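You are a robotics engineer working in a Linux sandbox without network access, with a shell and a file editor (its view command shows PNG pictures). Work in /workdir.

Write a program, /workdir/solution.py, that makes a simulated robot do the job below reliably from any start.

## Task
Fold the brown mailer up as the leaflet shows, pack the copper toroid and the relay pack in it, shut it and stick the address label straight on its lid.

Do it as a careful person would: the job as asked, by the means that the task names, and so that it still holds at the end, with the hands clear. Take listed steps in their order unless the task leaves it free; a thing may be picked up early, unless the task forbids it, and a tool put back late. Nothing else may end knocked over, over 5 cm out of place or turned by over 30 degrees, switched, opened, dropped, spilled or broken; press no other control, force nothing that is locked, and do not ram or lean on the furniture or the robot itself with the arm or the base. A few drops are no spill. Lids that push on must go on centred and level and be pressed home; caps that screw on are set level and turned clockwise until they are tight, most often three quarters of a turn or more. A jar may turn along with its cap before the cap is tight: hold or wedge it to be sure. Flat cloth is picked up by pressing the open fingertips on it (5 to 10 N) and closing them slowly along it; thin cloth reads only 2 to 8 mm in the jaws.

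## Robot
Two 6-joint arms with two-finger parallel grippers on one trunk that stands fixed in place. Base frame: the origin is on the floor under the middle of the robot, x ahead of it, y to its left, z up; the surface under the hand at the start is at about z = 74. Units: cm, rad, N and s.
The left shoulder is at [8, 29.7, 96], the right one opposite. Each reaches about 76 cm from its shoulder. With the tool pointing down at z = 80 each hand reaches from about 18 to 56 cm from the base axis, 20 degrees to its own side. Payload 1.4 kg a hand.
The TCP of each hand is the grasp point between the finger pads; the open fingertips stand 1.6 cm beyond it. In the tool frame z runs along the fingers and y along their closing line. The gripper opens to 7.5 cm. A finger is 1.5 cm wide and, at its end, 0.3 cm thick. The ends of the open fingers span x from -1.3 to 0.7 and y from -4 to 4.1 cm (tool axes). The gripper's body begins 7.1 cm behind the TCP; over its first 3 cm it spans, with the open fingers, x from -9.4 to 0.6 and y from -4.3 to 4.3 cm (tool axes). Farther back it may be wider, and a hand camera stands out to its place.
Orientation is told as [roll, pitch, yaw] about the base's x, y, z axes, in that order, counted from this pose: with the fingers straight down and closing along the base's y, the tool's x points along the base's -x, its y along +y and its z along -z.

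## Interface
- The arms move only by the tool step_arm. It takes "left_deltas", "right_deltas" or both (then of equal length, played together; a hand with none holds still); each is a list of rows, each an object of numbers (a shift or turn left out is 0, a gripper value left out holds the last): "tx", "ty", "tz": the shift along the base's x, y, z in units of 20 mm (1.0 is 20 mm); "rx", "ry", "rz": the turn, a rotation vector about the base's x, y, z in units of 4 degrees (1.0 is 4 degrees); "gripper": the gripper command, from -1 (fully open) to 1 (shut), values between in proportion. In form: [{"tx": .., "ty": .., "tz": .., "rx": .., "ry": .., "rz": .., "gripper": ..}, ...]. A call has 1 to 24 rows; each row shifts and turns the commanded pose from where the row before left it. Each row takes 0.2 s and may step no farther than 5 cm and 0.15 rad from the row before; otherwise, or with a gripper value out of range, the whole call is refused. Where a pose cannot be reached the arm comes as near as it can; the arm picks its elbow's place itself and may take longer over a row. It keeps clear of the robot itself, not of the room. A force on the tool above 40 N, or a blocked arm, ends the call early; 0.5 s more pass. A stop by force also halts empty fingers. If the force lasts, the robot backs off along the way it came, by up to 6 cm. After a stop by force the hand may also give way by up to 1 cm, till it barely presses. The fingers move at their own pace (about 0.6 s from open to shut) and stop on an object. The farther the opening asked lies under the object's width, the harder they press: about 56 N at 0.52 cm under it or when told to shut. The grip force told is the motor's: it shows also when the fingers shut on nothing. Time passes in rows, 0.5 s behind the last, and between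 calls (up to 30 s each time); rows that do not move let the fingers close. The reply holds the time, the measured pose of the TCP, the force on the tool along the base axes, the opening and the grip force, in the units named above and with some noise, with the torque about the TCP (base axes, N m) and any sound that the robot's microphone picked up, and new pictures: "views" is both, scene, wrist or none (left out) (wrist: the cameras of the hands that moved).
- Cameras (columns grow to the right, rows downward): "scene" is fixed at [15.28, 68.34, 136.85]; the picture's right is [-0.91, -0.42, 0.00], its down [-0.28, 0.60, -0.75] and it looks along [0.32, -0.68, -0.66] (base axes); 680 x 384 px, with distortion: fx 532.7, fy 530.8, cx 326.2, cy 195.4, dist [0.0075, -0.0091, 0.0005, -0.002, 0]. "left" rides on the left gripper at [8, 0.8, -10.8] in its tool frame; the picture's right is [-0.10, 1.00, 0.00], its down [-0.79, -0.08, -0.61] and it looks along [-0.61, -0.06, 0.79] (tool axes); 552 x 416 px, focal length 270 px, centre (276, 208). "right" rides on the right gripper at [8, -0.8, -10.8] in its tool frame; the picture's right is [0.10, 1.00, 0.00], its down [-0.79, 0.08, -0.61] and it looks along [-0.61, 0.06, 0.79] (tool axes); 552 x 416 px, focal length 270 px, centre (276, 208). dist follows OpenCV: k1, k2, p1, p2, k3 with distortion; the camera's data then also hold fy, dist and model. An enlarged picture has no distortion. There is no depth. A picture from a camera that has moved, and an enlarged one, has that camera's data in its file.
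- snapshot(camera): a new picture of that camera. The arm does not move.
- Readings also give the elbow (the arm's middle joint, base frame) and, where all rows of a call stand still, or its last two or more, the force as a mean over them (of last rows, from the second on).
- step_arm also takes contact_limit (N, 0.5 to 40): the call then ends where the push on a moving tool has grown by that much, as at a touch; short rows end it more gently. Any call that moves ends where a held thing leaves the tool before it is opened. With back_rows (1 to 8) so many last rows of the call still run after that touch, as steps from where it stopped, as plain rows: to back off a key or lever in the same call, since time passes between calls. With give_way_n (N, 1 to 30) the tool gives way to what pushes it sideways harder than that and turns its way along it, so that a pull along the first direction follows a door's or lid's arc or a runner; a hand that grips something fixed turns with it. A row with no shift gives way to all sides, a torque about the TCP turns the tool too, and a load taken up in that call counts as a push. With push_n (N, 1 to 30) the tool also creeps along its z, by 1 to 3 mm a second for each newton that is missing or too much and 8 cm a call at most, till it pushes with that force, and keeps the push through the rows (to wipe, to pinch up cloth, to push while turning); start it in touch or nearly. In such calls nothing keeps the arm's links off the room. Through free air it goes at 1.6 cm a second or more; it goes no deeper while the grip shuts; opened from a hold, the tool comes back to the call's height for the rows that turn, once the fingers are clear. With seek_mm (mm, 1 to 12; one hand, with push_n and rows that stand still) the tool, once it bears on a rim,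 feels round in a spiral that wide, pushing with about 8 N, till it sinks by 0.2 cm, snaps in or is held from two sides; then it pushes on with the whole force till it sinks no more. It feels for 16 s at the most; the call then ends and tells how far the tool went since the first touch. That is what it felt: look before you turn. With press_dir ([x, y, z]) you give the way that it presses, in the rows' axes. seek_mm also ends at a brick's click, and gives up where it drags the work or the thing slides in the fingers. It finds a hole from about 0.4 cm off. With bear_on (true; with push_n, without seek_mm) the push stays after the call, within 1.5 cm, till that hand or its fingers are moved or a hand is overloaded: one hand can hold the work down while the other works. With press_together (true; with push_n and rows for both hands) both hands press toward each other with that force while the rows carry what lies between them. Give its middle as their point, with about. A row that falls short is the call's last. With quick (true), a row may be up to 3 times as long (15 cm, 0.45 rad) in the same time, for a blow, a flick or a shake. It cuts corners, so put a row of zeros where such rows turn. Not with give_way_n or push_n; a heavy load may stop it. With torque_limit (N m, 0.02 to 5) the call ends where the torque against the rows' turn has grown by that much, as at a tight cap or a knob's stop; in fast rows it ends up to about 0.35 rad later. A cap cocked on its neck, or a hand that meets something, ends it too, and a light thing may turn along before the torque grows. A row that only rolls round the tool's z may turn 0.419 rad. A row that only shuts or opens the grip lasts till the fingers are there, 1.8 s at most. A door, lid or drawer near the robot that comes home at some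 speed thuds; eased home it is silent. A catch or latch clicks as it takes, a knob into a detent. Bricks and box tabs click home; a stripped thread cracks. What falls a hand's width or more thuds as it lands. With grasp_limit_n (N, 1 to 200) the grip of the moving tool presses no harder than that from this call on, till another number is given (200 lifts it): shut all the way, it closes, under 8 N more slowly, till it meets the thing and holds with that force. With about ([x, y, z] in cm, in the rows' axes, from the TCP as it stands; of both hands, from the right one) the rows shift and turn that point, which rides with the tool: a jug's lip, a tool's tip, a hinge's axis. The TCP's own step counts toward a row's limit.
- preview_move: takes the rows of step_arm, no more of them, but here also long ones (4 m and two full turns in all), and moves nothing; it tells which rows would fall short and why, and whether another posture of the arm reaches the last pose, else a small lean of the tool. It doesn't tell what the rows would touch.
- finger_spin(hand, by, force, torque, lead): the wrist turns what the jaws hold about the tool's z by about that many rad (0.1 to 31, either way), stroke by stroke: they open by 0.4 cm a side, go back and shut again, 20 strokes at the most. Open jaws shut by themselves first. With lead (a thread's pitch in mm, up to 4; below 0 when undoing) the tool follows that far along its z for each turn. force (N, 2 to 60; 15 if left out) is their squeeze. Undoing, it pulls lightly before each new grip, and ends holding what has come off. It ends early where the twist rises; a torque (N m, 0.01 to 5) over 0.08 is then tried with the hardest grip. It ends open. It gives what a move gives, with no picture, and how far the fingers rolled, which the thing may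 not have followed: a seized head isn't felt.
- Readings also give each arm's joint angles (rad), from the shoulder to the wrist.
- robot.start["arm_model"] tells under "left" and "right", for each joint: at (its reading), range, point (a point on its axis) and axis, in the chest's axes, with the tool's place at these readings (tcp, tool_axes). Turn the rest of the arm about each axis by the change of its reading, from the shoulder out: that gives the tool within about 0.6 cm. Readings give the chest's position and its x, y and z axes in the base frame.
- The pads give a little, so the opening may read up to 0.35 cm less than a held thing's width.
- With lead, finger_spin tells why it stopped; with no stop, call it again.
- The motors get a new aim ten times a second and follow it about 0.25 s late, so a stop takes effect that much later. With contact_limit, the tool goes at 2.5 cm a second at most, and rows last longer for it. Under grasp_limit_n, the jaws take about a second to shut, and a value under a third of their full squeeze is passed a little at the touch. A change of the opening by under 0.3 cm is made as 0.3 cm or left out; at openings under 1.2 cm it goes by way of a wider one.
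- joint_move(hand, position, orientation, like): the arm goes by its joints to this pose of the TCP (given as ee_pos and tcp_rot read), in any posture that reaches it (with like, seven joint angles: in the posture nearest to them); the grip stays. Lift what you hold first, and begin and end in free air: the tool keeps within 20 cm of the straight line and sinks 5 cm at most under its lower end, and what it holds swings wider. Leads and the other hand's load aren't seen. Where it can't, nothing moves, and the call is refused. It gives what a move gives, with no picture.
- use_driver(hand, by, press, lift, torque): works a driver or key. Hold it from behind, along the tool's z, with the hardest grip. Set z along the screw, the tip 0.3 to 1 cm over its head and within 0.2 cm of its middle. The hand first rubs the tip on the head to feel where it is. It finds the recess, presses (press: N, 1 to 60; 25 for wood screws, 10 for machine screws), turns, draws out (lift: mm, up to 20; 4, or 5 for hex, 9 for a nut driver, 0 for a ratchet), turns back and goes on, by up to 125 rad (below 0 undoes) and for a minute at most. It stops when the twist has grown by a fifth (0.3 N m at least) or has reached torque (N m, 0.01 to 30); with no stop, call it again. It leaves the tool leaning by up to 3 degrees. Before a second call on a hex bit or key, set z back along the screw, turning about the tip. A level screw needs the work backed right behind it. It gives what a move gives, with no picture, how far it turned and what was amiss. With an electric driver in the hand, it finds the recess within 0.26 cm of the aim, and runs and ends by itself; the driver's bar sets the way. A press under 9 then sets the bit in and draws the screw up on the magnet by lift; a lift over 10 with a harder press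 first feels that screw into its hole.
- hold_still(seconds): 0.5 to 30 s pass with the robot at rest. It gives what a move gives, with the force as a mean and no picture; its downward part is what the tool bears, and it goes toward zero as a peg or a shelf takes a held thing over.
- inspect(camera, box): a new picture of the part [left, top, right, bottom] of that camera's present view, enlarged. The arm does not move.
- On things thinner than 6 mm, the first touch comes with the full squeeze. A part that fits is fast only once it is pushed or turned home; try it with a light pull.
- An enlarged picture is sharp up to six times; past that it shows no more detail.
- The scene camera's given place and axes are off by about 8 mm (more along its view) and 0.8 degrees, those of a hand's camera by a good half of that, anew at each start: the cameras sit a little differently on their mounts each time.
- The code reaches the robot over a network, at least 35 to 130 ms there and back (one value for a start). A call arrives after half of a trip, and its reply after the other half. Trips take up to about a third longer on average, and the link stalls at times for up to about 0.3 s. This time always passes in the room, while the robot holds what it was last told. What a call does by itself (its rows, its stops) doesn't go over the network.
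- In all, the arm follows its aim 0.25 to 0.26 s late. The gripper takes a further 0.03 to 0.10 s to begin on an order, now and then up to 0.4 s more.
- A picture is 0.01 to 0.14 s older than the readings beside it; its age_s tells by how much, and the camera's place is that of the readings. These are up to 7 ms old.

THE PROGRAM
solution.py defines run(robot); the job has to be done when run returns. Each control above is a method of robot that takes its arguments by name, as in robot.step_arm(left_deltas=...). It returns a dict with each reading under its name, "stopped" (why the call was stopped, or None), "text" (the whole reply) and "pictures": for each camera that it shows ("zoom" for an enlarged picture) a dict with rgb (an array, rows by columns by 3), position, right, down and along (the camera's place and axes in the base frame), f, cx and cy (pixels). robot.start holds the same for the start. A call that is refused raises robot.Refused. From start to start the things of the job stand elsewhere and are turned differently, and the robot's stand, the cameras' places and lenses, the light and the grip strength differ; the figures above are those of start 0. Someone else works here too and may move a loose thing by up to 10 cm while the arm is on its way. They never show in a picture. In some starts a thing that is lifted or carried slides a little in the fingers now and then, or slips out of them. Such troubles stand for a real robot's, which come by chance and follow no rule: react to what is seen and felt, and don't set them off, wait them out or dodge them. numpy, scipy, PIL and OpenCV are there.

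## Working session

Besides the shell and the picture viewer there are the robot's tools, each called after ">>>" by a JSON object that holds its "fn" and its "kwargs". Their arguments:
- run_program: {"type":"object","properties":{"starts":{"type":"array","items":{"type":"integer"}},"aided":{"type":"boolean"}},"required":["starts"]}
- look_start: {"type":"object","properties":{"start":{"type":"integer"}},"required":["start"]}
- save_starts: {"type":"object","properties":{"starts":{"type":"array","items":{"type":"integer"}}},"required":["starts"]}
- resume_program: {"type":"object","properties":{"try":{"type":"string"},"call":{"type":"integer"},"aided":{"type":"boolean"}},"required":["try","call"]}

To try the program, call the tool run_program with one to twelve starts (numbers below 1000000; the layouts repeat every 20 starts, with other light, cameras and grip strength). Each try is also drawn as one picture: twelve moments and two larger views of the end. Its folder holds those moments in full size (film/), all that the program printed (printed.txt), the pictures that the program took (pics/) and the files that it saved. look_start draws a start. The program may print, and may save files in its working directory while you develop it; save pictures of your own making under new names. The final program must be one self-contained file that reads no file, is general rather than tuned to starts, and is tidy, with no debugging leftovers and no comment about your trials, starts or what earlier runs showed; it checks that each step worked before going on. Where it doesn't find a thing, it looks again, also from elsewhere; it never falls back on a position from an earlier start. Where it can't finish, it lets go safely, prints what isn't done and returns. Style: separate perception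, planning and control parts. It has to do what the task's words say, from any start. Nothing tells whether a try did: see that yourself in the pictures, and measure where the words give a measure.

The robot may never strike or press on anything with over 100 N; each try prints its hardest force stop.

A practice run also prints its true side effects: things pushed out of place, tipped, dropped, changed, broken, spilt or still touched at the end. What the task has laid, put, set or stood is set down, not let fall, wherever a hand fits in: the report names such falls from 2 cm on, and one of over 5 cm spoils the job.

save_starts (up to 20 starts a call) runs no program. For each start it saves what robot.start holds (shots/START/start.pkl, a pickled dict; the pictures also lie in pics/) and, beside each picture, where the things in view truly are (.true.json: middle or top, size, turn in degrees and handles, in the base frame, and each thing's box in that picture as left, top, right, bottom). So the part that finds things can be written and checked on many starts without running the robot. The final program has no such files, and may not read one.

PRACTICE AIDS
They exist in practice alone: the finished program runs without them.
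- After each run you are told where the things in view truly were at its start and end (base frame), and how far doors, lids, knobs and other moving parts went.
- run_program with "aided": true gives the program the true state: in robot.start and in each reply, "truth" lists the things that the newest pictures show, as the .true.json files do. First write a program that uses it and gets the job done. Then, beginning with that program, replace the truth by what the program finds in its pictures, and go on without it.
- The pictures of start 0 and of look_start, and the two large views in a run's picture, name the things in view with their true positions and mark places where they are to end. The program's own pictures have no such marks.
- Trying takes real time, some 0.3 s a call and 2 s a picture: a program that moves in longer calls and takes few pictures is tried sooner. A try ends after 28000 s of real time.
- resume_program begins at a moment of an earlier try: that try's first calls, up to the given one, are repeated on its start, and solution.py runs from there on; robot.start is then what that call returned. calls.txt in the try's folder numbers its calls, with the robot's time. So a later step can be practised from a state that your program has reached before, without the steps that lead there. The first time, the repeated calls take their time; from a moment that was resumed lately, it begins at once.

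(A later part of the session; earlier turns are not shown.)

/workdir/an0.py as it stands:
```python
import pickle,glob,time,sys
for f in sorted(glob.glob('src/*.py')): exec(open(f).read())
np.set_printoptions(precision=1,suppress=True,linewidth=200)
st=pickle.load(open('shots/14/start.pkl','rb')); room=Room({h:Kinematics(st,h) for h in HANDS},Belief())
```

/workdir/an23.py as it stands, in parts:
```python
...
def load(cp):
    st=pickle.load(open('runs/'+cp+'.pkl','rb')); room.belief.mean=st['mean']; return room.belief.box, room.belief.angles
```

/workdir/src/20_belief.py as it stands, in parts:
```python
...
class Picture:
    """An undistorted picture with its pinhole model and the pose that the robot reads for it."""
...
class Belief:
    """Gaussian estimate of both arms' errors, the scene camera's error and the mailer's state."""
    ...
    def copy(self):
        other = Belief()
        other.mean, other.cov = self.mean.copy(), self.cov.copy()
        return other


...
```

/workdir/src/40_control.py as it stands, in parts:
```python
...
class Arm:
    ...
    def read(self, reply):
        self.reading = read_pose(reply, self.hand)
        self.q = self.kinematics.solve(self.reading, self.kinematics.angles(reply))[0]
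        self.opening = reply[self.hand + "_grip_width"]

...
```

>>> {"fn": "run_program", "kwargs": {"starts": [20,21,22,27,30,31,36,38], "aided": true}}

```text
start 20: the program ran to its end; ended at 9 s after 14 calls; force stops 0; side effects: none; picture: runs/117_start20/film.png
truly, at the start (base frame, cm): brown mailer middle [30.8, 9.6, 74.1], turned -117.0 degrees; copper toroid middle [30.2, 29.4, 74.8], turned 84.0 degrees; brown mailer inside top [31.2, 9.4, 74.3], turned -117.0 degrees; relay pack middle [48.2, 26.7, 74.8], turned -68.0 degrees; address label middle [40.0, -22.6, 81.6], turned -54.0 degrees; brown mailer left wall top middle [37.4, 22.8, 74.1], turned to -0.0 degrees (shut 90.0, open 0.0); brown mailer left inner wall middle [38.8, 25.5, 74.1], turned to -0.0 degrees (shut 90.0, open 0.0); brown mailer left front ear middle [29.0, 22.1, 74.1], turned to -0.0 degrees (shut 90.0, open 0.0); brown mailer left outer wall middle [36.0, 20.0, 74.1], turned to -0.0 degrees (shut 90.0, open 0.0); brown mailer left back ear middle [41.9, 15.7, 74.1], turned to 0.0 degrees (shut 90.0, open 0.0); brown mailer right wall top middle [24.2, -3.7, 74.1], turned to -0.0 degrees (shut 90.0, open 0.0); brown mailer right outer wall middle [25.6, -0.8, 74.1], turned to -0.0 degrees (shut 90.0, open 0.0); brown mailer right inner wall middle [22.8, -6.4, 74.1], turned to -0.0 degrees (shut 90.0, open 0.0); brown mailer right back ear middle [32.5, -3.0, 74.1], turned to 0.0 degrees (shut 90.0, open 0.0); brown mailer front wall middle [24.2, 12.8, 74.1], turned to 0.0 degrees (shut 90.0, open 0.0); brown mailer right front ear middle [19.7, 3.4, 74.1], turned to -0.0 degrees (shut 90.0, open 0.0)
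truly, at the end (base frame, cm): brown mailer middle [30.8, 9.6, 74.1], turned -117.0 degrees; copper toroid middle [30.2, 29.4, 74.8], turned 84.0 degrees; brown mailer inside top [31.2, 9.4, 74.3], turned -117.0 degrees; relay pack middle [48.2, 26.7, 74.8], turned -68.0 degrees; address label middle [40.0, -22.6, 81.6], turned -54.0 degrees; label feeder middle [44.6, -19.2, 77.7], turned -54.0 degrees; brown mailer left inner wall middle [38.8, 25.5, 74.1], turned to -0.0 degrees (shut 90.0, open 0.0); brown mailer left wall top middle [37.4, 22.8, 74.1], turned to -0.0 degrees (shut 90.0, open 0.0); brown mailer left outer wall middle [36.0, 20.0, 74.1], turned to -0.0 degrees (shut 90.0, open 0.0); brown mailer left front ear middle [29.0, 22.1, 74.1], turned to -0.0 degrees (shut 90.0, open 0.0); brown mailer left back ear middle [41.9, 15.7, 74.1], turned to 0.0 degrees (shut 90.0, open 0.0); brown mailer front wall middle [24.2, 12.8, 74.1], turned to 0.0 degrees (shut 90.0, open 0.0); brown mailer left lid wing middle [48.1, 11.8, 74.1], turned to 0.0 degrees (shut 90.0, open 0.0); brown mailer back wall middle [37.4, 6.3, 74.1], turned to -0.0 degrees (shut 90.0, open 0.0); brown mailer right lid wing middle [39.4, -5.6, 74.1], turned to 0.0 degrees (shut 90.0, open 0.0); brown mailer right inner wall middle [22.8, -6.4, 74.1], turned to -0.0 degrees (shut 90.0, open 0.0)
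truly, parts that move: brown mailer left wall top turns from 90 (shut) to 0 (open) degrees: -0 at the start, -0 to -0 on the way, -0 at the end; brown mailer left inner wall turns from 90 (shut) to 0 (open) degrees: -0 at the start, -0 to -0 on the way, -0 at the end; brown mailer left front ear turns from 90 (shut) to 0 (open) degrees: -0 at the start, -0 to -0 on the way, -0 at the end; brown mailer left outer wall turns from 90 (shut) to 0 (open) degrees: -0 at the start, -0 to -0 on the way, -0 at the end; brown mailer left back ear turns from 90 (shut) to 0 (open) degrees: 0 at the start, 0 to 0 on the way, 0 at the end; brown mailer right wall top turns from 90 (shut) to 0 (open) degrees: -0 at the start, -0 to -0 on the way, -0 at the end; brown mailer right outer wall turns from 90 (shut) to 0 (open) degrees: -0 at the start, -0 to -0 on the way, -0 at the end; brown mailer right inner wall turns from 90 (shut) to 0 (open) degrees: -0 at the start, -0 to -0 on the way, -0 at the end
left [-0.11 -0.23 -0.21]
right [-0.36  0.02  0.46]
left [-0.12 -0.23 -0.2 ]
right [-0.16 -0.12  0.08]

start 21: the program ran to its end; ended at 10 s after 14 calls; force stops 0; side effects: none; picture: runs/117_start21/film.png
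truly, at the start (base frame, cm): brown mailer middle [36.0, -9.8, 74.1], turned 124.0 degrees; copper toroid middle [37.2, 8.5, 74.8], turned -155.0 degrees; brown mailer inside top [35.7, -10.0, 74.3], turned 124.0 degrees; relay pack middle [46.8, 29.0, 74.8], turned 97.0 degrees; address label middle [36.9, -48.6, 81.6], turned -89.0 degrees; brown mailer left lid wing middle [29.5, -26.0, 74.1], turned to 0.0 degrees (shut 90.0, open 0.0); brown mailer left back ear middle [36.0, -22.5, 74.1], turned to 0.0 degrees (shut 90.0, open 0.0); brown mailer lid middle [24.0, -18.0, 74.1], turned to -0.0 degrees (shut 90.0, open 0.0); brown mailer back wall middle [30.0, -13.9, 74.1], turned to -0.0 degrees (shut 90.0, open 0.0); brown mailer left outer wall middle [42.6, -19.4, 74.1], turned to -0.0 degrees (shut 90.0, open 0.0); brown mailer tuck flap middle [18.4, -21.8, 74.1], turned to -0.0 degrees (shut 90.0, open 0.0); brown mailer left wall top middle [44.4, -22.0, 74.1], turned to -0.0 degrees (shut 90.0, open 0.0); brown mailer right inner wall middle [26.0, 4.9, 74.1], turned to 0.0 degrees (shut 90.0, open 0.0); brown mailer right wall top middle [27.7, 2.4, 74.1], turned to -0.0 degrees (shut 90.0, open 0.0); brown mailer left inner wall middle [46.1, -24.5, 74.1], turned to -0.0 degrees (shut 90.0, open 0.0); brown mailer right outer wall middle [29.5, -0.2, 74.1], turned to -0.0 degrees (shut 90.0, open 0.0)
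truly, at the end (base frame, cm): brown mailer middle [36.0, -9.8, 74.1], turned 124.0 degrees; copper toroid middle [37.2, 8.5, 74.8], turned -155.0 degrees; brown mailer inside top [35.7, -10.0, 74.3], turned 124.0 degrees; relay pack middle [46.8, 29.0, 74.8], turned 97.0 degrees; address label middle [36.9, -48.6, 81.6], turned -89.0 degrees; brown mailer left back ear middle [36.0, -22.5, 74.1], turned to 0.0 degrees (shut 90.0, open 0.0); brown mailer left lid wing middle [29.5, -26.0, 74.1], turned to 0.0 degrees (shut 90.0, open 0.0); brown mailer left inner wall middle [46.1, -24.5, 74.1], turned to -0.0 degrees (shut 90.0, open 0.0); brown mailer left wall top middle [44.4, -22.0, 74.1], turned to -0.0 degrees (shut 90.0, open 0.0); brown mailer left outer wall middle [42.6, -19.4, 74.1], turned to -0.0 degrees (shut 90.0, open 0.0); label feeder middle [42.6, -48.4, 77.7], turned -89.0 degrees; brown mailer lid middle [24.0, -18.0, 74.1], turned to -0.0 degrees (shut 90.0, open 0.0); brown mailer back wall middle [30.0, -13.9, 74.1], turned to -0.0 degrees (shut 90.0, open 0.0); brown mailer tuck flap middle [18.4, -21.8, 74.1], turned to -0.0 degrees (shut 90.0, open 0.0); brown mailer left front ear middle [47.9, -14.3, 74.1], turned to -0.0 degrees (shut 90.0, open 0.0); brown mailer front wall middle [42.1, -5.7, 74.1], turned to 0.0 degrees (shut 90.0, open 0.0)
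truly, parts that move: brown mailer left lid wing turns from 90 (shut) to 0 (open) degrees: 0 at the start, 0 to 0 on the way, 0 at the end; brown mailer left back ear turns from 90 (shut) to 0 (open) degrees: 0 at the start, 0 to 0 on the way, 0 at the end; brown mailer lid turns from 90 (shut) to 0 (open) degrees: -0 at the start, -0 to -0 on the way, -0 at the end; brown mailer back wall turns from 90 (shut) to 0 (open) degrees: -0 at the start, -0 to -0 on the way, -0 at the end; brown mailer left outer wall turns from 90 (shut) to 0 (open) degrees: -0 at the start, -0 to -0 on the way, -0 at the end; brown mailer tuck flap turns from 90 (shut) to 0 (open) degrees: -0 at the start, -0 to -0 on the way, -0 at the end; brown mailer left wall top turns from 90 (shut) to 0 (open) degrees: -0 at the start, -0 to -0 on the way, -0 at the end; brown mailer right inner wall turns from 90 (shut) to 0 (open) degrees: 0 at the start, 0 to 0 on the way, 0 at the end
left None
right [-1.03 -0.08  0.3 ]
left [-0.23 -0.14  0.2 ]
right [-0.95 -0.05  0.16]

start 22: the program ran to its end; ended at 9 s after 14 calls; force stops 0; side effects: none; picture: runs/117_start22/film.png
truly, at the start (base frame, cm): brown mailer middle [45.6, 7.0, 74.1], turned 89.0 degrees; copper toroid middle [28.5, 27.8, 74.8], turned -85.0 degrees; brown mailer inside top [45.2, 7.0, 74.3], turned 89.0 degrees; relay pack middle [51.6, 34.6, 74.8], turned 172.0 degrees; address label middle [26.8, -36.8, 81.6], turned -93.0 degrees; brown mailer left lid wing middle [30.9, -2.4, 74.1], turned to 0.0 degrees (shut 90.0, open 0.0); brown mailer tuck flap middle [24.2, 7.5, 74.1], turned to -0.0 degrees (shut 90.0, open 0.0); brown mailer left back ear middle [38.2, -3.3, 74.1], turned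 to 0.0 degrees (shut 90.0, open 0.0); brown mailer lid middle [31.0, 7.3, 74.1], turned to -0.0 degrees (shut 90.0, open 0.0); brown mailer right lid wing middle [31.3, 17.0, 74.1], turned to 0.0 degrees (shut 90.0, open 0.0); brown mailer back wall middle [38.2, 7.2, 74.1], turned to -0.0 degrees (shut 90.0, open 0.0); brown mailer right back ear middle [38.6, 17.6, 74.1], turned to 0.0 degrees (shut 90.0, open 0.0); brown mailer left outer wall middle [45.4, -4.6, 74.1], turned to -0.0 degrees (shut 90.0, open 0.0); brown mailer left wall top middle [45.3, -7.8, 74.1], turned to -0.0 degrees (shut 90.0, open 0.0); brown mailer left inner wall middle [45.2, -10.8, 74.1], turned to -0.0 degrees (shut 90.0, open 0.0); brown mailer right outer wall middle [45.8, 18.7, 74.1], turned to -0.0 degrees (shut 90.0, open 0.0)
truly, at the end (base frame, cm): brown mailer middle [45.6, 7.0, 74.1], turned 89.0 degrees; copper toroid middle [28.5, 27.8, 74.8], turned -85.0 degrees; brown mailer inside top [45.2, 7.0, 74.3], turned 89.0 degrees; relay pack middle [51.6, 34.6, 74.8], turned 172.0 degrees; address label middle [26.8, -36.8, 81.6], turned -93.0 degrees; label feeder middle [32.4, -37.2, 77.7], turned -93.0 degrees; brown mailer right inner wall middle [46.0, 24.9, 74.1], turned to -0.0 degrees (shut 90.0, open 0.0); brown mailer right back ear middle [38.6, 17.6, 74.1], turned to 0.0 degrees (shut 90.0, open 0.0); brown mailer right wall top middle [45.9, 21.8, 74.1], turned to -0.0 degrees (shut 90.0, open 0.0); brown mailer right lid wing middle [31.3, 17.0, 74.1], turned to 0.0 degrees (shut 90.0, open 0.0); brown mailer right outer wall middle [45.8, 18.7, 74.1], turned to -0.0 degrees (shut 90.0, open 0.0); brown mailer right front ear middle [53.0, 17.3, 74.1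], turned to -0.0 degrees (shut 90.0, open 0.0); brown mailer left inner wall middle [45.2, -10.8, 74.1], turned to -0.0 degrees (shut 90.0, open 0.0); brown mailer back wall middle [38.2, 7.2, 74.1], turned to -0.0 degrees (shut 90.0, open 0.0); brown mailer lid middle [31.0, 7.3, 74.1], turned to -0.0 degrees (shut 90.0, open 0.0); brown mailer left wall top middle [45.3, -7.8, 74.1], turned to -0.0 degrees (shut 90.0, open 0.0)
truly, parts that move: brown mailer left lid wing turns from 90 (shut) to 0 (open) degrees: 0 at the start, 0 to 0 on the way, 0 at the end; brown mailer tuck flap turns from 90 (shut) to 0 (open) degrees: -0 at the start, -0 to -0 on the way, -0 at the end; brown mailer left back ear turns from 90 (shut) to 0 (open) degrees: 0 at the start, 0 to 0 on the way, 0 at the end; brown mailer lid turns from 90 (shut) to 0 (open) degrees: -0 at the start, -0 to -0 on the way, -0 at the end; brown mailer right lid wing turns from 90 (shut) to 0 (open) degrees: 0 at the start, 0 to 0 on the way, 0 at the end; brown mailer back wall turns from 90 (shut) to 0 (open) degrees: -0 at the start, -0 to -0 on the way, -0 at the end; brown mailer right back ear turns from 90 (shut) to 0 (open) degrees: 0 at the start, 0 to 0 on the way, 0 at the end; brown mailer left outer wall turns from 90 (shut) to 0 (open) degrees: -0 at the start, -0 to -0 on the way, -0 at the end
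left [ 0.19 -0.19  0.09]
right [-0.81 -0.44  0.45]
left [ 0.18 -0.19  0.1 ]
right [-0.82 -0.42  0.44]

start 27: the program ran to its end; ended at 10 s after 14 calls; force stops 0; side effects: none; picture: runs/117_start27/film.png
truly, at the start (base frame, cm): brown mailer middle [36.9, -14.9, 74.1], turned 33.0 degrees; copper toroid middle [31.6, 25.6, 74.8], turned -70.0 degrees; brown mailer inside top [36.7, -14.6, 74.3], turned 33.0 degrees; relay pack middle [42.2, 24.0, 74.8], turned -156.0 degrees; address label middle [40.9, -35.9, 81.6], turned -113.0 degrees; brown mailer front wall middle [40.9, -21.1, 74.1], turned to 0.0 degrees (shut 90.0, open 0.0); brown mailer back wall middle [32.9, -8.8, 74.1], turned to -0.0 degrees (shut 90.0, open 0.0); brown mailer left outer wall middle [27.2, -21.3, 74.1], turned to -0.0 degrees (shut 90.0, open 0.0); brown mailer left front ear middle [32.1, -26.7, 74.1], turned to -0.0 degrees (shut 90.0, open 0.0); brown mailer left back ear middle [24.3, -14.6, 74.1], turned to 0.0 degrees (shut 90.0, open 0.0); brown mailer left wall top middle [24.5, -23.0, 74.1], turned to -0.0 degrees (shut 90.0, open 0.0); brown mailer tuck flap middle [25.3, 3.0, 74.1], turned to -0.0 degrees (shut 90.0, open 0.0); brown mailer right outer wall middle [46.7, -8.6, 74.1], turned to -0.0 degrees (shut 90.0, open 0.0); brown mailer right front ear middle [49.6, -15.3, 74.1], turned to -0.0 degrees (shut 90.0, open 0.0); brown mailer right back ear middle [41.8, -3.2, 74.1], turned to 0.0 degrees (shut 90.0, open 0.0); brown mailer lid middle [29.0, -2.7, 74.1], turned to -0.0 degrees (shut 90.0, open 0.0)
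truly, at the end (base frame, cm): brown mailer middle [36.9, -14.9, 74.1], turned 33.0 degrees; copper toroid middle [31.6, 25.6, 74.8], turned -70.0 degrees; brown mailer inside top [36.7, -14.6, 74.3], turned 33.0 degrees; relay pack middle [42.2, 24.0, 74.8], turned -156.0 degrees; address label middle [40.9, -35.9, 81.6], turned -113.0 degrees; label feeder middle [46.2, -38.1, 77.7], turned -113.0 degrees; brown mailer left front ear middle [32.1, -26.7, 74.1], turned to -0.0 degrees (shut 90.0, open 0.0); brown mailer front wall middle [40.9, -21.1, 74.1], turned to 0.0 degrees (shut 90.0, open 0.0); brown mailer left outer wall middle [27.2, -21.3, 74.1], turned to -0.0 degrees (shut 90.0, open 0.0); brown mailer left wall top middle [24.5, -23.0, 74.1], turned to -0.0 degrees (shut 90.0, open 0.0); brown mailer left inner wall middle [22.0, -24.6, 74.1], turned to -0.0 degrees (shut 90.0, open 0.0); brown mailer left back ear middle [24.3, -14.6, 74.1], turned to 0.0 degrees (shut 90.0, open 0.0); brown mailer right front ear middle [49.6, -15.3, 74.1], turned to -0.0 degrees (shut 90.0, open 0.0); brown mailer back wall middle [32.9, -8.8, 74.1], turned to -0.0 degrees (shut 90.0, open 0.0); brown mailer right outer wall middle [46.7, -8.6, 74.1], turned to -0.0 degrees (shut 90.0, open 0.0); brown mailer right wall top middle [49.4, -6.9, 74.1], turned to -0.0 degrees (shut 90.0, open 0.0)
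truly, parts that move: brown mailer front wall turns from 90 (shut) to 0 (open) degrees: 0 at the start, 0 to 0 on the way, 0 at the end; brown mailer back wall turns from 90 (shut) to 0 (open) degrees: -0 at the start, -0 to -0 on the way, -0 at the end; brown mailer left outer wall turns from 90 (shut) to 0 (open) degrees: -0 at the start, -0 to -0 on the way, -0 at the end; brown mailer left front ear turns from 90 (shut) to 0 (open) degrees: -0 at the start, -0 to -0 on the way, -0 at the end; brown mailer left back ear turns from 90 (shut) to 0 (open) degrees: 0 at the start, 0 to 0 on the way, 0 at the end; brown mailer left wall top turns from 90 (shut) to 0 (open) degrees: -0 at the start, -0 to -0 on the way, -0 at the end; brown mailer tuck flap turns from 90 (shut) to 0 (open) degrees: -0 at the start, -0 to -0 on the way, -0 at the end; brown mailer right outer wall turns from 90 (shut) to 0 (open) degrees: -0 at the start, -0 to -0 on the way, -0 at the end
left [-0.56  0.12  0.3 ]
right [ 0.35 -0.32 -0.36]
left [-0.56  0.12  0.29]
right None

start 30: the program ran to its end; ended at 11 s after 14 calls; force stops 0; side effects: none; picture: runs/117_start30/film.png
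truly, at the start (base frame, cm): brown mailer middle [25.5, -16.6, 74.1], turned -122.0 degrees; copper toroid middle [48.3, 11.3, 74.8], turned 145.0 degrees; brown mailer inside top [25.9, -16.8, 74.3], turned -122.0 degrees; relay pack middle [24.9, 3.9, 74.8], turned 35.0 degrees; address label middle [42.7, -47.8, 81.6], turned -89.0 degrees; brown mailer right lid wing middle [32.6, -32.5, 74.1], turned to 0.0 degrees (shut 90.0, open 0.0); brown mailer left front ear middle [25.1, -3.9, 74.1], turned to -0.0 degrees (shut 90.0, open 0.0); brown mailer left wall top middle [33.4, -4.1, 74.1], turned to -0.0 degrees (shut 90.0, open 0.0); brown mailer left inner wall middle [35.1, -1.5, 74.1], turned to -0.0 degrees (shut 90.0, open 0.0); brown mailer lid middle [37.8, -24.4, 74.1], turned to -0.0 degrees (shut 90.0, open 0.0); brown mailer tuck flap middle [43.6, -28.0, 74.1], turned to -0.0 degrees (shut 90.0, open 0.0); brown mailer left outer wall middle [31.8, -6.7, 74.1], turned to -0.0 degrees (shut 90.0, open 0.0); brown mailer right back ear middle [26.0, -29.3, 74.1], turned to 0.0 degrees (shut 90.0, open 0.0); brown mailer back wall middle [31.7, -20.5, 74.1], turned to -0.0 degrees (shut 90.0, open 0.0); label feeder middle [48.4, -47.7, 77.7], turned -89.0 degrees; brown mailer left back ear middle [37.2, -11.6, 74.1], turned to 0.0 degrees (shut 90.0, open 0.0)
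truly, at the end (base frame, cm): brown mailer middle [25.5, -16.6, 74.1], turned -122.0 degrees; copper toroid middle [48.3, 11.3, 74.8], turned 145.0 degrees; brown mailer inside top [25.9, -16.8, 74.3], turned -122.0 degrees; relay pack middle [24.9, 3.9, 74.8], turned 35.0 degrees; address label middle [42.7, -47.8, 81.6], turned -89.0 degrees; brown mailer right lid wing middle [32.6, -32.5, 74.1], turned to 0.0 degrees (shut 90.0, open 0.0); brown mailer lid middle [37.8, -24.4, 74.1], turned to -0.0 degrees (shut 90.0, open 0.0); brown mailer tuck flap middle [43.6, -28.0, 74.1], turned to -0.0 degrees (shut 90.0, open 0.0); brown mailer right back ear middle [26.0, -29.3, 74.1], turned to 0.0 degrees (shut 90.0, open 0.0); brown mailer back wall middle [31.7, -20.5, 74.1], turned to -0.0 degrees (shut 90.0, open 0.0); brown mailer left lid wing middle [43.0, -16.2, 74.1], turned to 0.0 degrees (shut 90.0, open 0.0); brown mailer right outer wall middle [19.3, -26.4, 74.1], turned to -0.0 degrees (shut 90.0, open 0.0); label feeder middle [48.4, -47.7, 77.7], turned -89.0 degrees; brown mailer left back ear middle [37.2, -11.6, 74.1], turned to 0.0 degrees (shut 90.0, open 0.0); brown mailer right wall top middle [17.6, -29.1, 74.1], turned to -0.0 degrees (shut 90.0, open 0.0); brown mailer right inner wall middle [16.0, -31.6, 74.1], turned to -0.0 degrees (shut 90.0, open 0.0)
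truly, parts that move: brown mailer right lid wing turns from 90 (shut) to 0 (open) degrees: 0 at the start, 0 to 0 on the way, 0 at the end; brown mailer left front ear turns from 90 (shut) to 0 (open) degrees: -0 at the start, -0 to -0 on the way, -0 at the end; brown mailer left wall top turns from 90 (shut) to 0 (open) degrees: -0 at the start, -0 to -0 on the way, -0 at the end; brown mailer left inner wall turns from 90 (shut) to 0 (open) degrees: -0 at the start, -0 to -0 on the way, -0 at the end; brown mailer lid turns from 90 (shut) to 0 (open) degrees: -0 at the start, -0 to -0 on the way, -0 at the end; brown mailer tuck flap turns from 90 (shut) to 0 (open) degrees: -0 at the start, -0 to -0 on the way, -0 at the end; brown mailer left outer wall turns from 90 (shut) to 0 (open) degrees: -0 at the start, -0 to -0 on the way, -0 at the end; brown mailer right back ear turns from 90 (shut) to 0 (open) degrees: 0 at the start, 0 to 0 on the way, 0 at the end
left None
right [0.17 0.28 0.67]
left [-0.67  0.13  0.79]
right [0.17 0.28 0.67]

start 31: the program ran to its end; ended at 10 s after 14 calls; force stops 0; side effects: none; picture: runs/117_start31/film.png
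truly, at the start (base frame, cm): brown mailer middle [21.6, 0.2, 74.1], turned -94.0 degrees; copper toroid middle [52.8, 14.5, 74.8], turned -104.0 degrees; brown mailer inside top [22.0, 0.2, 74.3], turned -94.0 degrees; relay pack middle [43.4, 32.5, 74.8], turned -103.0 degrees; address label middle [43.9, -39.9, 81.6], turned -58.0 degrees; brown mailer right back ear middle [28.0, -10.8, 74.1], turned to 0.0 degrees (shut 90.0, open 0.0); brown mailer right lid wing middle [35.4, -10.6, 74.1], turned to 0.0 degrees (shut 90.0, open 0.0); brown mailer left back ear middle [29.6, 10.0, 74.1], turned to 0.0 degrees (shut 90.0, open 0.0); brown mailer right outer wall middle [20.7, -11.4, 74.1], turned to -0.0 degrees (shut 90.0, open 0.0); brown mailer right wall top middle [20.5, -14.6, 74.1], turned to -0.0 degrees (shut 90.0, open 0.0); brown mailer lid middle [36.1, -0.9, 74.1], turned to -0.0 degrees (shut 90.0, open 0.0); brown mailer back wall middle [29.0, -0.4, 74.1], turned to -0.0 degrees (shut 90.0, open 0.0); brown mailer right inner wall middle [20.3, -17.6, 74.1], turned to -0.0 degrees (shut 90.0, open 0.0); brown mailer left wall top middle [22.8, 14.9, 74.1], turned to -0.0 degrees (shut 90.0, open 0.0); brown mailer left lid wing middle [36.8, 8.7, 74.1], turned to 0.0 degrees (shut 90.0, open 0.0); brown mailer left outer wall middle [22.5, 11.8, 74.1], turned to -0.0 degrees (shut 90.0, open 0.0)
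truly, at the end (base frame, cm): brown mailer middle [21.6, 0.2, 74.1], turned -94.0 degrees; copper toroid middle [52.8, 14.5, 74.8], turned -104.0 degrees; brown mailer inside top [22.0, 0.2, 74.3], turned -94.0 degrees; relay pack middle [43.4, 32.5, 74.8], turned -103.0 degrees; address label middle [43.9, -39.9, 81.6], turned -58.0 degrees; label feeder middle [48.8, -36.9, 77.7], turned -58.0 degrees; brown mailer left inner wall middle [23.0, 18.0, 74.1], turned to -0.0 degrees (shut 90.0, open 0.0); brown mailer right lid wing middle [35.4, -10.6, 74.1], turned to 0.0 degrees (shut 90.0, open 0.0); brown mailer right inner wall middle [20.3, -17.6, 74.1], turned to -0.0 degrees (shut 90.0, open 0.0); brown mailer left wall top middle [22.8, 14.9, 74.1], turned to -0.0 degrees (shut 90.0, open 0.0); brown mailer right back ear middle [28.0, -10.8, 74.1], turned to 0.0 degrees (shut 90.0, open 0.0); brown mailer left back ear middle [29.6, 10.0, 74.1], turned to 0.0 degrees (shut 90.0, open 0.0); brown mailer left lid wing middle [36.8, 8.7, 74.1], turned to 0.0 degrees (shut 90.0, open 0.0); brown mailer right wall top middle [20.5, -14.6, 74.1], turned to -0.0 degrees (shut 90.0, open 0.0); brown mailer left outer wall middle [22.5, 11.8, 74.1], turned to -0.0 degrees (shut 90.0, open 0.0); brown mailer right outer wall middle [20.7, -11.4, 74.1], turned to -0.0 degrees (shut 90.0, open 0.0)
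truly, parts that move: brown mailer right back ear turns from 90 (shut) to 0 (open) degrees: 0 at the start, 0 to 0 on the way, 0 at the end; brown mailer right lid wing turns from 90 (shut) to 0 (open) degrees: 0 at the start, 0 to 0 on the way, 0 at the end; brown mailer left back ear turns from 90 (shut) to 0 (open) degrees: 0 at the start, 0 to 0 on the way, 0 at the end; brown mailer right outer wall turns from 90 (shut) to 0 (open) degrees: -0 at the start, -0 to -0 on the way, -0 at the end; brown mailer right wall top turns from 90 (shut) to 0 (open) degrees: -0 at the start, -0 to -0 on the way, -0 at the end; brown mailer lid turns from 90 (shut) to 0 (open) degrees: -0 at the start, -0 to -0 on the way, -0 at the end; brown mailer back wall turns from 90 (shut) to 0 (open) degrees: -0 at the start, -0 to -0 on the way, -0 at the end; brown mailer right inner wall turns from 90 (shut) to 0 (open) degrees: -0 at the start, -0 to -0 on the way, -0 at the end
left [-0.14  0.08  0.16]
right [-0.49  0.1   0.01]
left [-0.14  0.09  0.16]
right [-0.49  0.11  0.01]

start 36: the program ran to its end; ended at 10 s after 14 calls; force stops 0; side effects: none; picture: runs/117_start36/film.png
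truly, at the start (base frame, cm): brown mailer middle [23.1, -3.7, 74.1], turned -99.0 degrees; copper toroid middle [50.1, 19.9, 74.8], turned -89.0 degrees; brown mailer inside top [23.5, -3.7, 74.3], turned -99.0 degrees; relay pack middle [45.8, 32.9, 74.8], turned 64.0 degrees; address label middle [26.5, -45.5, 81.6], turned -69.0 degrees; brown mailer left inner wall middle [25.8, 13.9, 74.1], turned to -0.0 degrees (shut 90.0, open 0.0); brown mailer left wall top middle [25.4, 10.9, 74.1], turned to -0.0 degrees (shut 90.0, open 0.0); brown mailer left outer wall middle [24.9, 7.8, 74.1], turned to -0.0 degrees (shut 90.0, open 0.0); brown mailer left back ear middle [31.8, 5.6, 74.1], turned to 0.0 degrees (shut 90.0, open 0.0); brown mailer left lid wing middle [39.0, 3.7, 74.1], turned to 0.0 degrees (shut 90.0, open 0.0); brown mailer right back ear middle [28.7, -15.1, 74.1], turned to 0.0 degrees (shut 90.0, open 0.0); brown mailer left front ear middle [17.6, 7.7, 74.1], turned to -0.0 degrees (shut 90.0, open 0.0); brown mailer right lid wing middle [36.0, -15.5, 74.1], turned to 0.0 degrees (shut 90.0, open 0.0); brown mailer right outer wall middle [21.4, -15.2, 74.1], turned to -0.0 degrees (shut 90.0, open 0.0); brown mailer back wall middle [30.4, -4.8, 74.1], turned to -0.0 degrees (shut 90.0, open 0.0); brown mailer right wall top middle [20.9, -18.3, 74.1], turned to -0.0 degrees (shut 90.0, open 0.0)
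truly, at the end (base frame, cm): brown mailer middle [23.1, -3.7, 74.1], turned -99.0 degrees; copper toroid middle [50.1, 19.9, 74.8], turned -89.0 degrees; brown mailer inside top [23.5, -3.7, 74.3], turned -99.0 degrees; relay pack middle [45.8, 32.9, 74.8], turned 64.0 degrees; address label middle [26.5, -45.5, 81.6], turned -69.0 degrees; label feeder middle [31.8, -43.5, 77.7], turned -69.0 degrees; brown mailer right lid wing middle [36.0, -15.5, 74.1], turned to 0.0 degrees (shut 90.0, open 0.0); brown mailer right back ear middle [28.7, -15.1, 74.1], turned to 0.0 degrees (shut 90.0, open 0.0); brown mailer right inner wall middle [20.4, -21.3, 74.1], turned to -0.0 degrees (shut 90.0, open 0.0); brown mailer left inner wall middle [25.8, 13.9, 74.1], turned to -0.0 degrees (shut 90.0, open 0.0); brown mailer right wall top middle [20.9, -18.3, 74.1], turned to -0.0 degrees (shut 90.0, open 0.0); brown mailer right outer wall middle [21.4, -15.2, 74.1], turned to -0.0 degrees (shut 90.0, open 0.0); brown mailer left wall top middle [25.4, 10.9, 74.1], turned to -0.0 degrees (shut 90.0, open 0.0); brown mailer lid middle [37.5, -5.9, 74.1], turned to -0.0 degrees (shut 90.0, open 0.0); brown mailer tuck flap middle [44.3, -6.9, 74.1], turned to -0.0 degrees (shut 90.0, open 0.0); brown mailer left outer wall middle [24.9, 7.8, 74.1], turned to -0.0 degrees (shut 90.0, open 0.0)
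truly, parts that move: brown mailer left inner wall turns from 90 (shut) to 0 (open) degrees: -0 at the start, -0 to -0 on the way, -0 at the end; brown mailer left wall top turns from 90 (shut) to 0 (open) degrees: -0 at the start, -0 to -0 on the way, -0 at the end; brown mailer left outer wall turns from 90 (shut) to 0 (open) degrees: -0 at the start, -0 to -0 on the way, -0 at the end; brown mailer left back ear turns from 90 (shut) to 0 (open) degrees: 0 at the start, 0 to 0 on the way, 0 at the end; brown mailer left lid wing turns from 90 (shut) to 0 (open) degrees: 0 at the start, 0 to 0 on the way, 0 at the end; brown mailer right back ear turns from 90 (shut) to 0 (open) degrees: 0 at the start, 0 to 0 on the way, 0 at the end; brown mailer left front ear turns from 90 (shut) to 0 (open) degrees: -0 at the start, -0 to -0 on the way, -0 at the end; brown mailer right lid wing turns from 90 (shut) to 0 (open) degrees: 0 at the start, 0 to 0 on the way, 0 at the end
left [ 0.15 -0.56  0.19]
right [-0.55  0.04  0.66]
left [ 0.15 -0.56  0.19]
right [-0.55  0.05  0.67]

start 38: the program ran to its end; ended at 10 s after 14 calls; force stops 0; side effects: none; picture: runs/117_start38/film.png
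truly, at the start (base frame, cm): brown mailer middle [43.3, 4.7, 74.1], turned -78.0 degrees; copper toroid middle [66.2, 42.3, 74.8], turned -167.0 degrees; brown mailer inside top [43.7, 4.8, 74.3], turned -78.0 degrees; relay pack middle [69.3, 26.1, 74.8], turned -130.0 degrees; address label middle [59.8, -31.3, 81.6], turned -67.0 degrees; brown mailer right front ear middle [38.5, -7.1, 74.1], turned to -0.0 degrees (shut 90.0, open 0.0); brown mailer front wall middle [36.2, 3.1, 74.1], turned to 0.0 degrees (shut 90.0, open 0.0); brown mailer right outer wall middle [45.8, -6.7, 74.1], turned to -0.0 degrees (shut 90.0, open 0.0); brown mailer right wall top middle [46.5, -9.8, 74.1], turned to -0.0 degrees (shut 90.0, open 0.0); brown mailer right inner wall middle [47.1, -12.7, 74.1], turned to -0.0 degrees (shut 90.0, open 0.0); brown mailer left front ear middle [34.0, 13.3, 74.1], turned to -0.0 degrees (shut 90.0, open 0.0); brown mailer left wall top middle [40.1, 19.1, 74.1], turned to -0.0 degrees (shut 90.0, open 0.0); brown mailer right back ear middle [52.6, -4.0, 74.1], turned to 0.0 degrees (shut 90.0, open 0.0); brown mailer left outer wall middle [40.8, 16.1, 74.1], turned to -0.0 degrees (shut 90.0, open 0.0); brown mailer left inner wall middle [39.5, 22.1, 74.1], turned to -0.0 degrees (shut 90.0, open 0.0); brown mailer back wall middle [50.5, 6.3, 74.1], turned to -0.0 degrees (shut 90.0, open 0.0)
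truly, at the end (base frame, cm): brown mailer middle [43.3, 4.7, 74.1], turned -78.0 degrees; copper toroid middle [66.2, 42.3, 74.8], turned -167.0 degrees; brown mailer inside top [43.7, 4.8, 74.3], turned -78.0 degrees; relay pack middle [69.3, 26.1, 74.8], turned -130.0 degrees; address label middle [59.8, -31.3, 81.6], turned -67.0 degrees; brown mailer left inner wall middle [39.5, 22.1, 74.1], turned to -0.0 degrees (shut 90.0, open 0.0); brown mailer left wall top middle [40.1, 19.1, 74.1], turned to -0.0 degrees (shut 90.0, open 0.0); brown mailer left outer wall middle [40.8, 16.1, 74.1], turned to -0.0 degrees (shut 90.0, open 0.0); brown mailer left front ear middle [34.0, 13.3, 74.1], turned to -0.0 degrees (shut 90.0, open 0.0); brown mailer left back ear middle [48.1, 16.4, 74.1], turned to 0.0 degrees (shut 90.0, open 0.0); brown mailer right inner wall middle [47.1, -12.7, 74.1], turned to -0.0 degrees (shut 90.0, open 0.0); brown mailer right wall top middle [46.5, -9.8, 74.1], turned to -0.0 degrees (shut 90.0, open 0.0); brown mailer left lid wing middle [55.4, 17.3, 74.1], turned to 0.0 degrees (shut 90.0, open 0.0); brown mailer right front ear middle [38.5, -7.1, 74.1], turned to -0.0 degrees (shut 90.0, open 0.0); brown mailer right outer wall middle [45.8, -6.7, 74.1], turned to -0.0 degrees (shut 90.0, open 0.0); label feeder middle [65.1, -29.0, 77.7], turned -67.0 degrees
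truly, parts that move: brown mailer right front ear turns from 90 (shut) to 0 (open) degrees: -0 at the start, -0 to -0 on the way, -0 at the end; brown mailer front wall turns from 90 (shut) to 0 (open) degrees: 0 at the start, 0 to 0 on the way, 0 at the end; brown mailer right outer wall turns from 90 (shut) to 0 (open) degrees: -0 at the start, -0 to -0 on the way, -0 at the end; brown mailer right wall top turns from 90 (shut) to 0 (open) degrees: -0 at the start, -0 to -0 on the way, -0 at the end; brown mailer right inner wall turns from 90 (shut) to 0 (open) degrees: -0 at the start, -0 to -0 on the way, -0 at the end; brown mailer left front ear turns from 90 (shut) to 0 (open) degrees: -0 at the start, -0 to -0 on the way, -0 at the end; brown mailer left wall top turns from 90 (shut) to 0 (open) degrees: -0 at the start, -0 to -0 on the way, -0 at the end; brown mailer right back ear turns from 90 (shut) to 0 (open) degrees: 0 at the start, 0 to 0 on the way, 0 at the end
left None
right [-0.16 -0.15 -0.02]
left None
right [-0.16 -0.15 -0.02]
```

```bash
cd /workdir
cat > an25.py <<'E'
exec(open('an0.py').read())
def pics_of(path):
    D=pickle.load(open(path,'rb')); out=[]
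    for d in D['pics']:
        p=Picture.__new__(Picture); p.__dict__.update(d); p.smooth=cv2.GaussianBlur(p.rgb.astype(np.float32),(0,0),0.7)+4; p.warmth=1-p.smooth[...,2]/p.smooth[...,0]; out.append(p)
    B=Belief(); B.mean,B.cov=D['mean'].copy(),D['cov'].copy()
    return out,B,D['truth']
E
python3 - <<'E'
exec(open('/workdir/an25.py').read())
rows=[]
for s in (20,21,30,36):
    P,B,T=pics_of(f'runs/117_start{s}/survey.pkl'); rows.append(np.hstack([cv2.resize(cv2.rotate(P[i].rgb,cv2.ROTATE_180),(400,300),interpolation=cv2.INTER_AREA) for i in (0,2,1,3)]))
cv2.imwrite('v/a.jpg',np.vstack(rows)[...,::-1])
E
```

```text
(no output)
```

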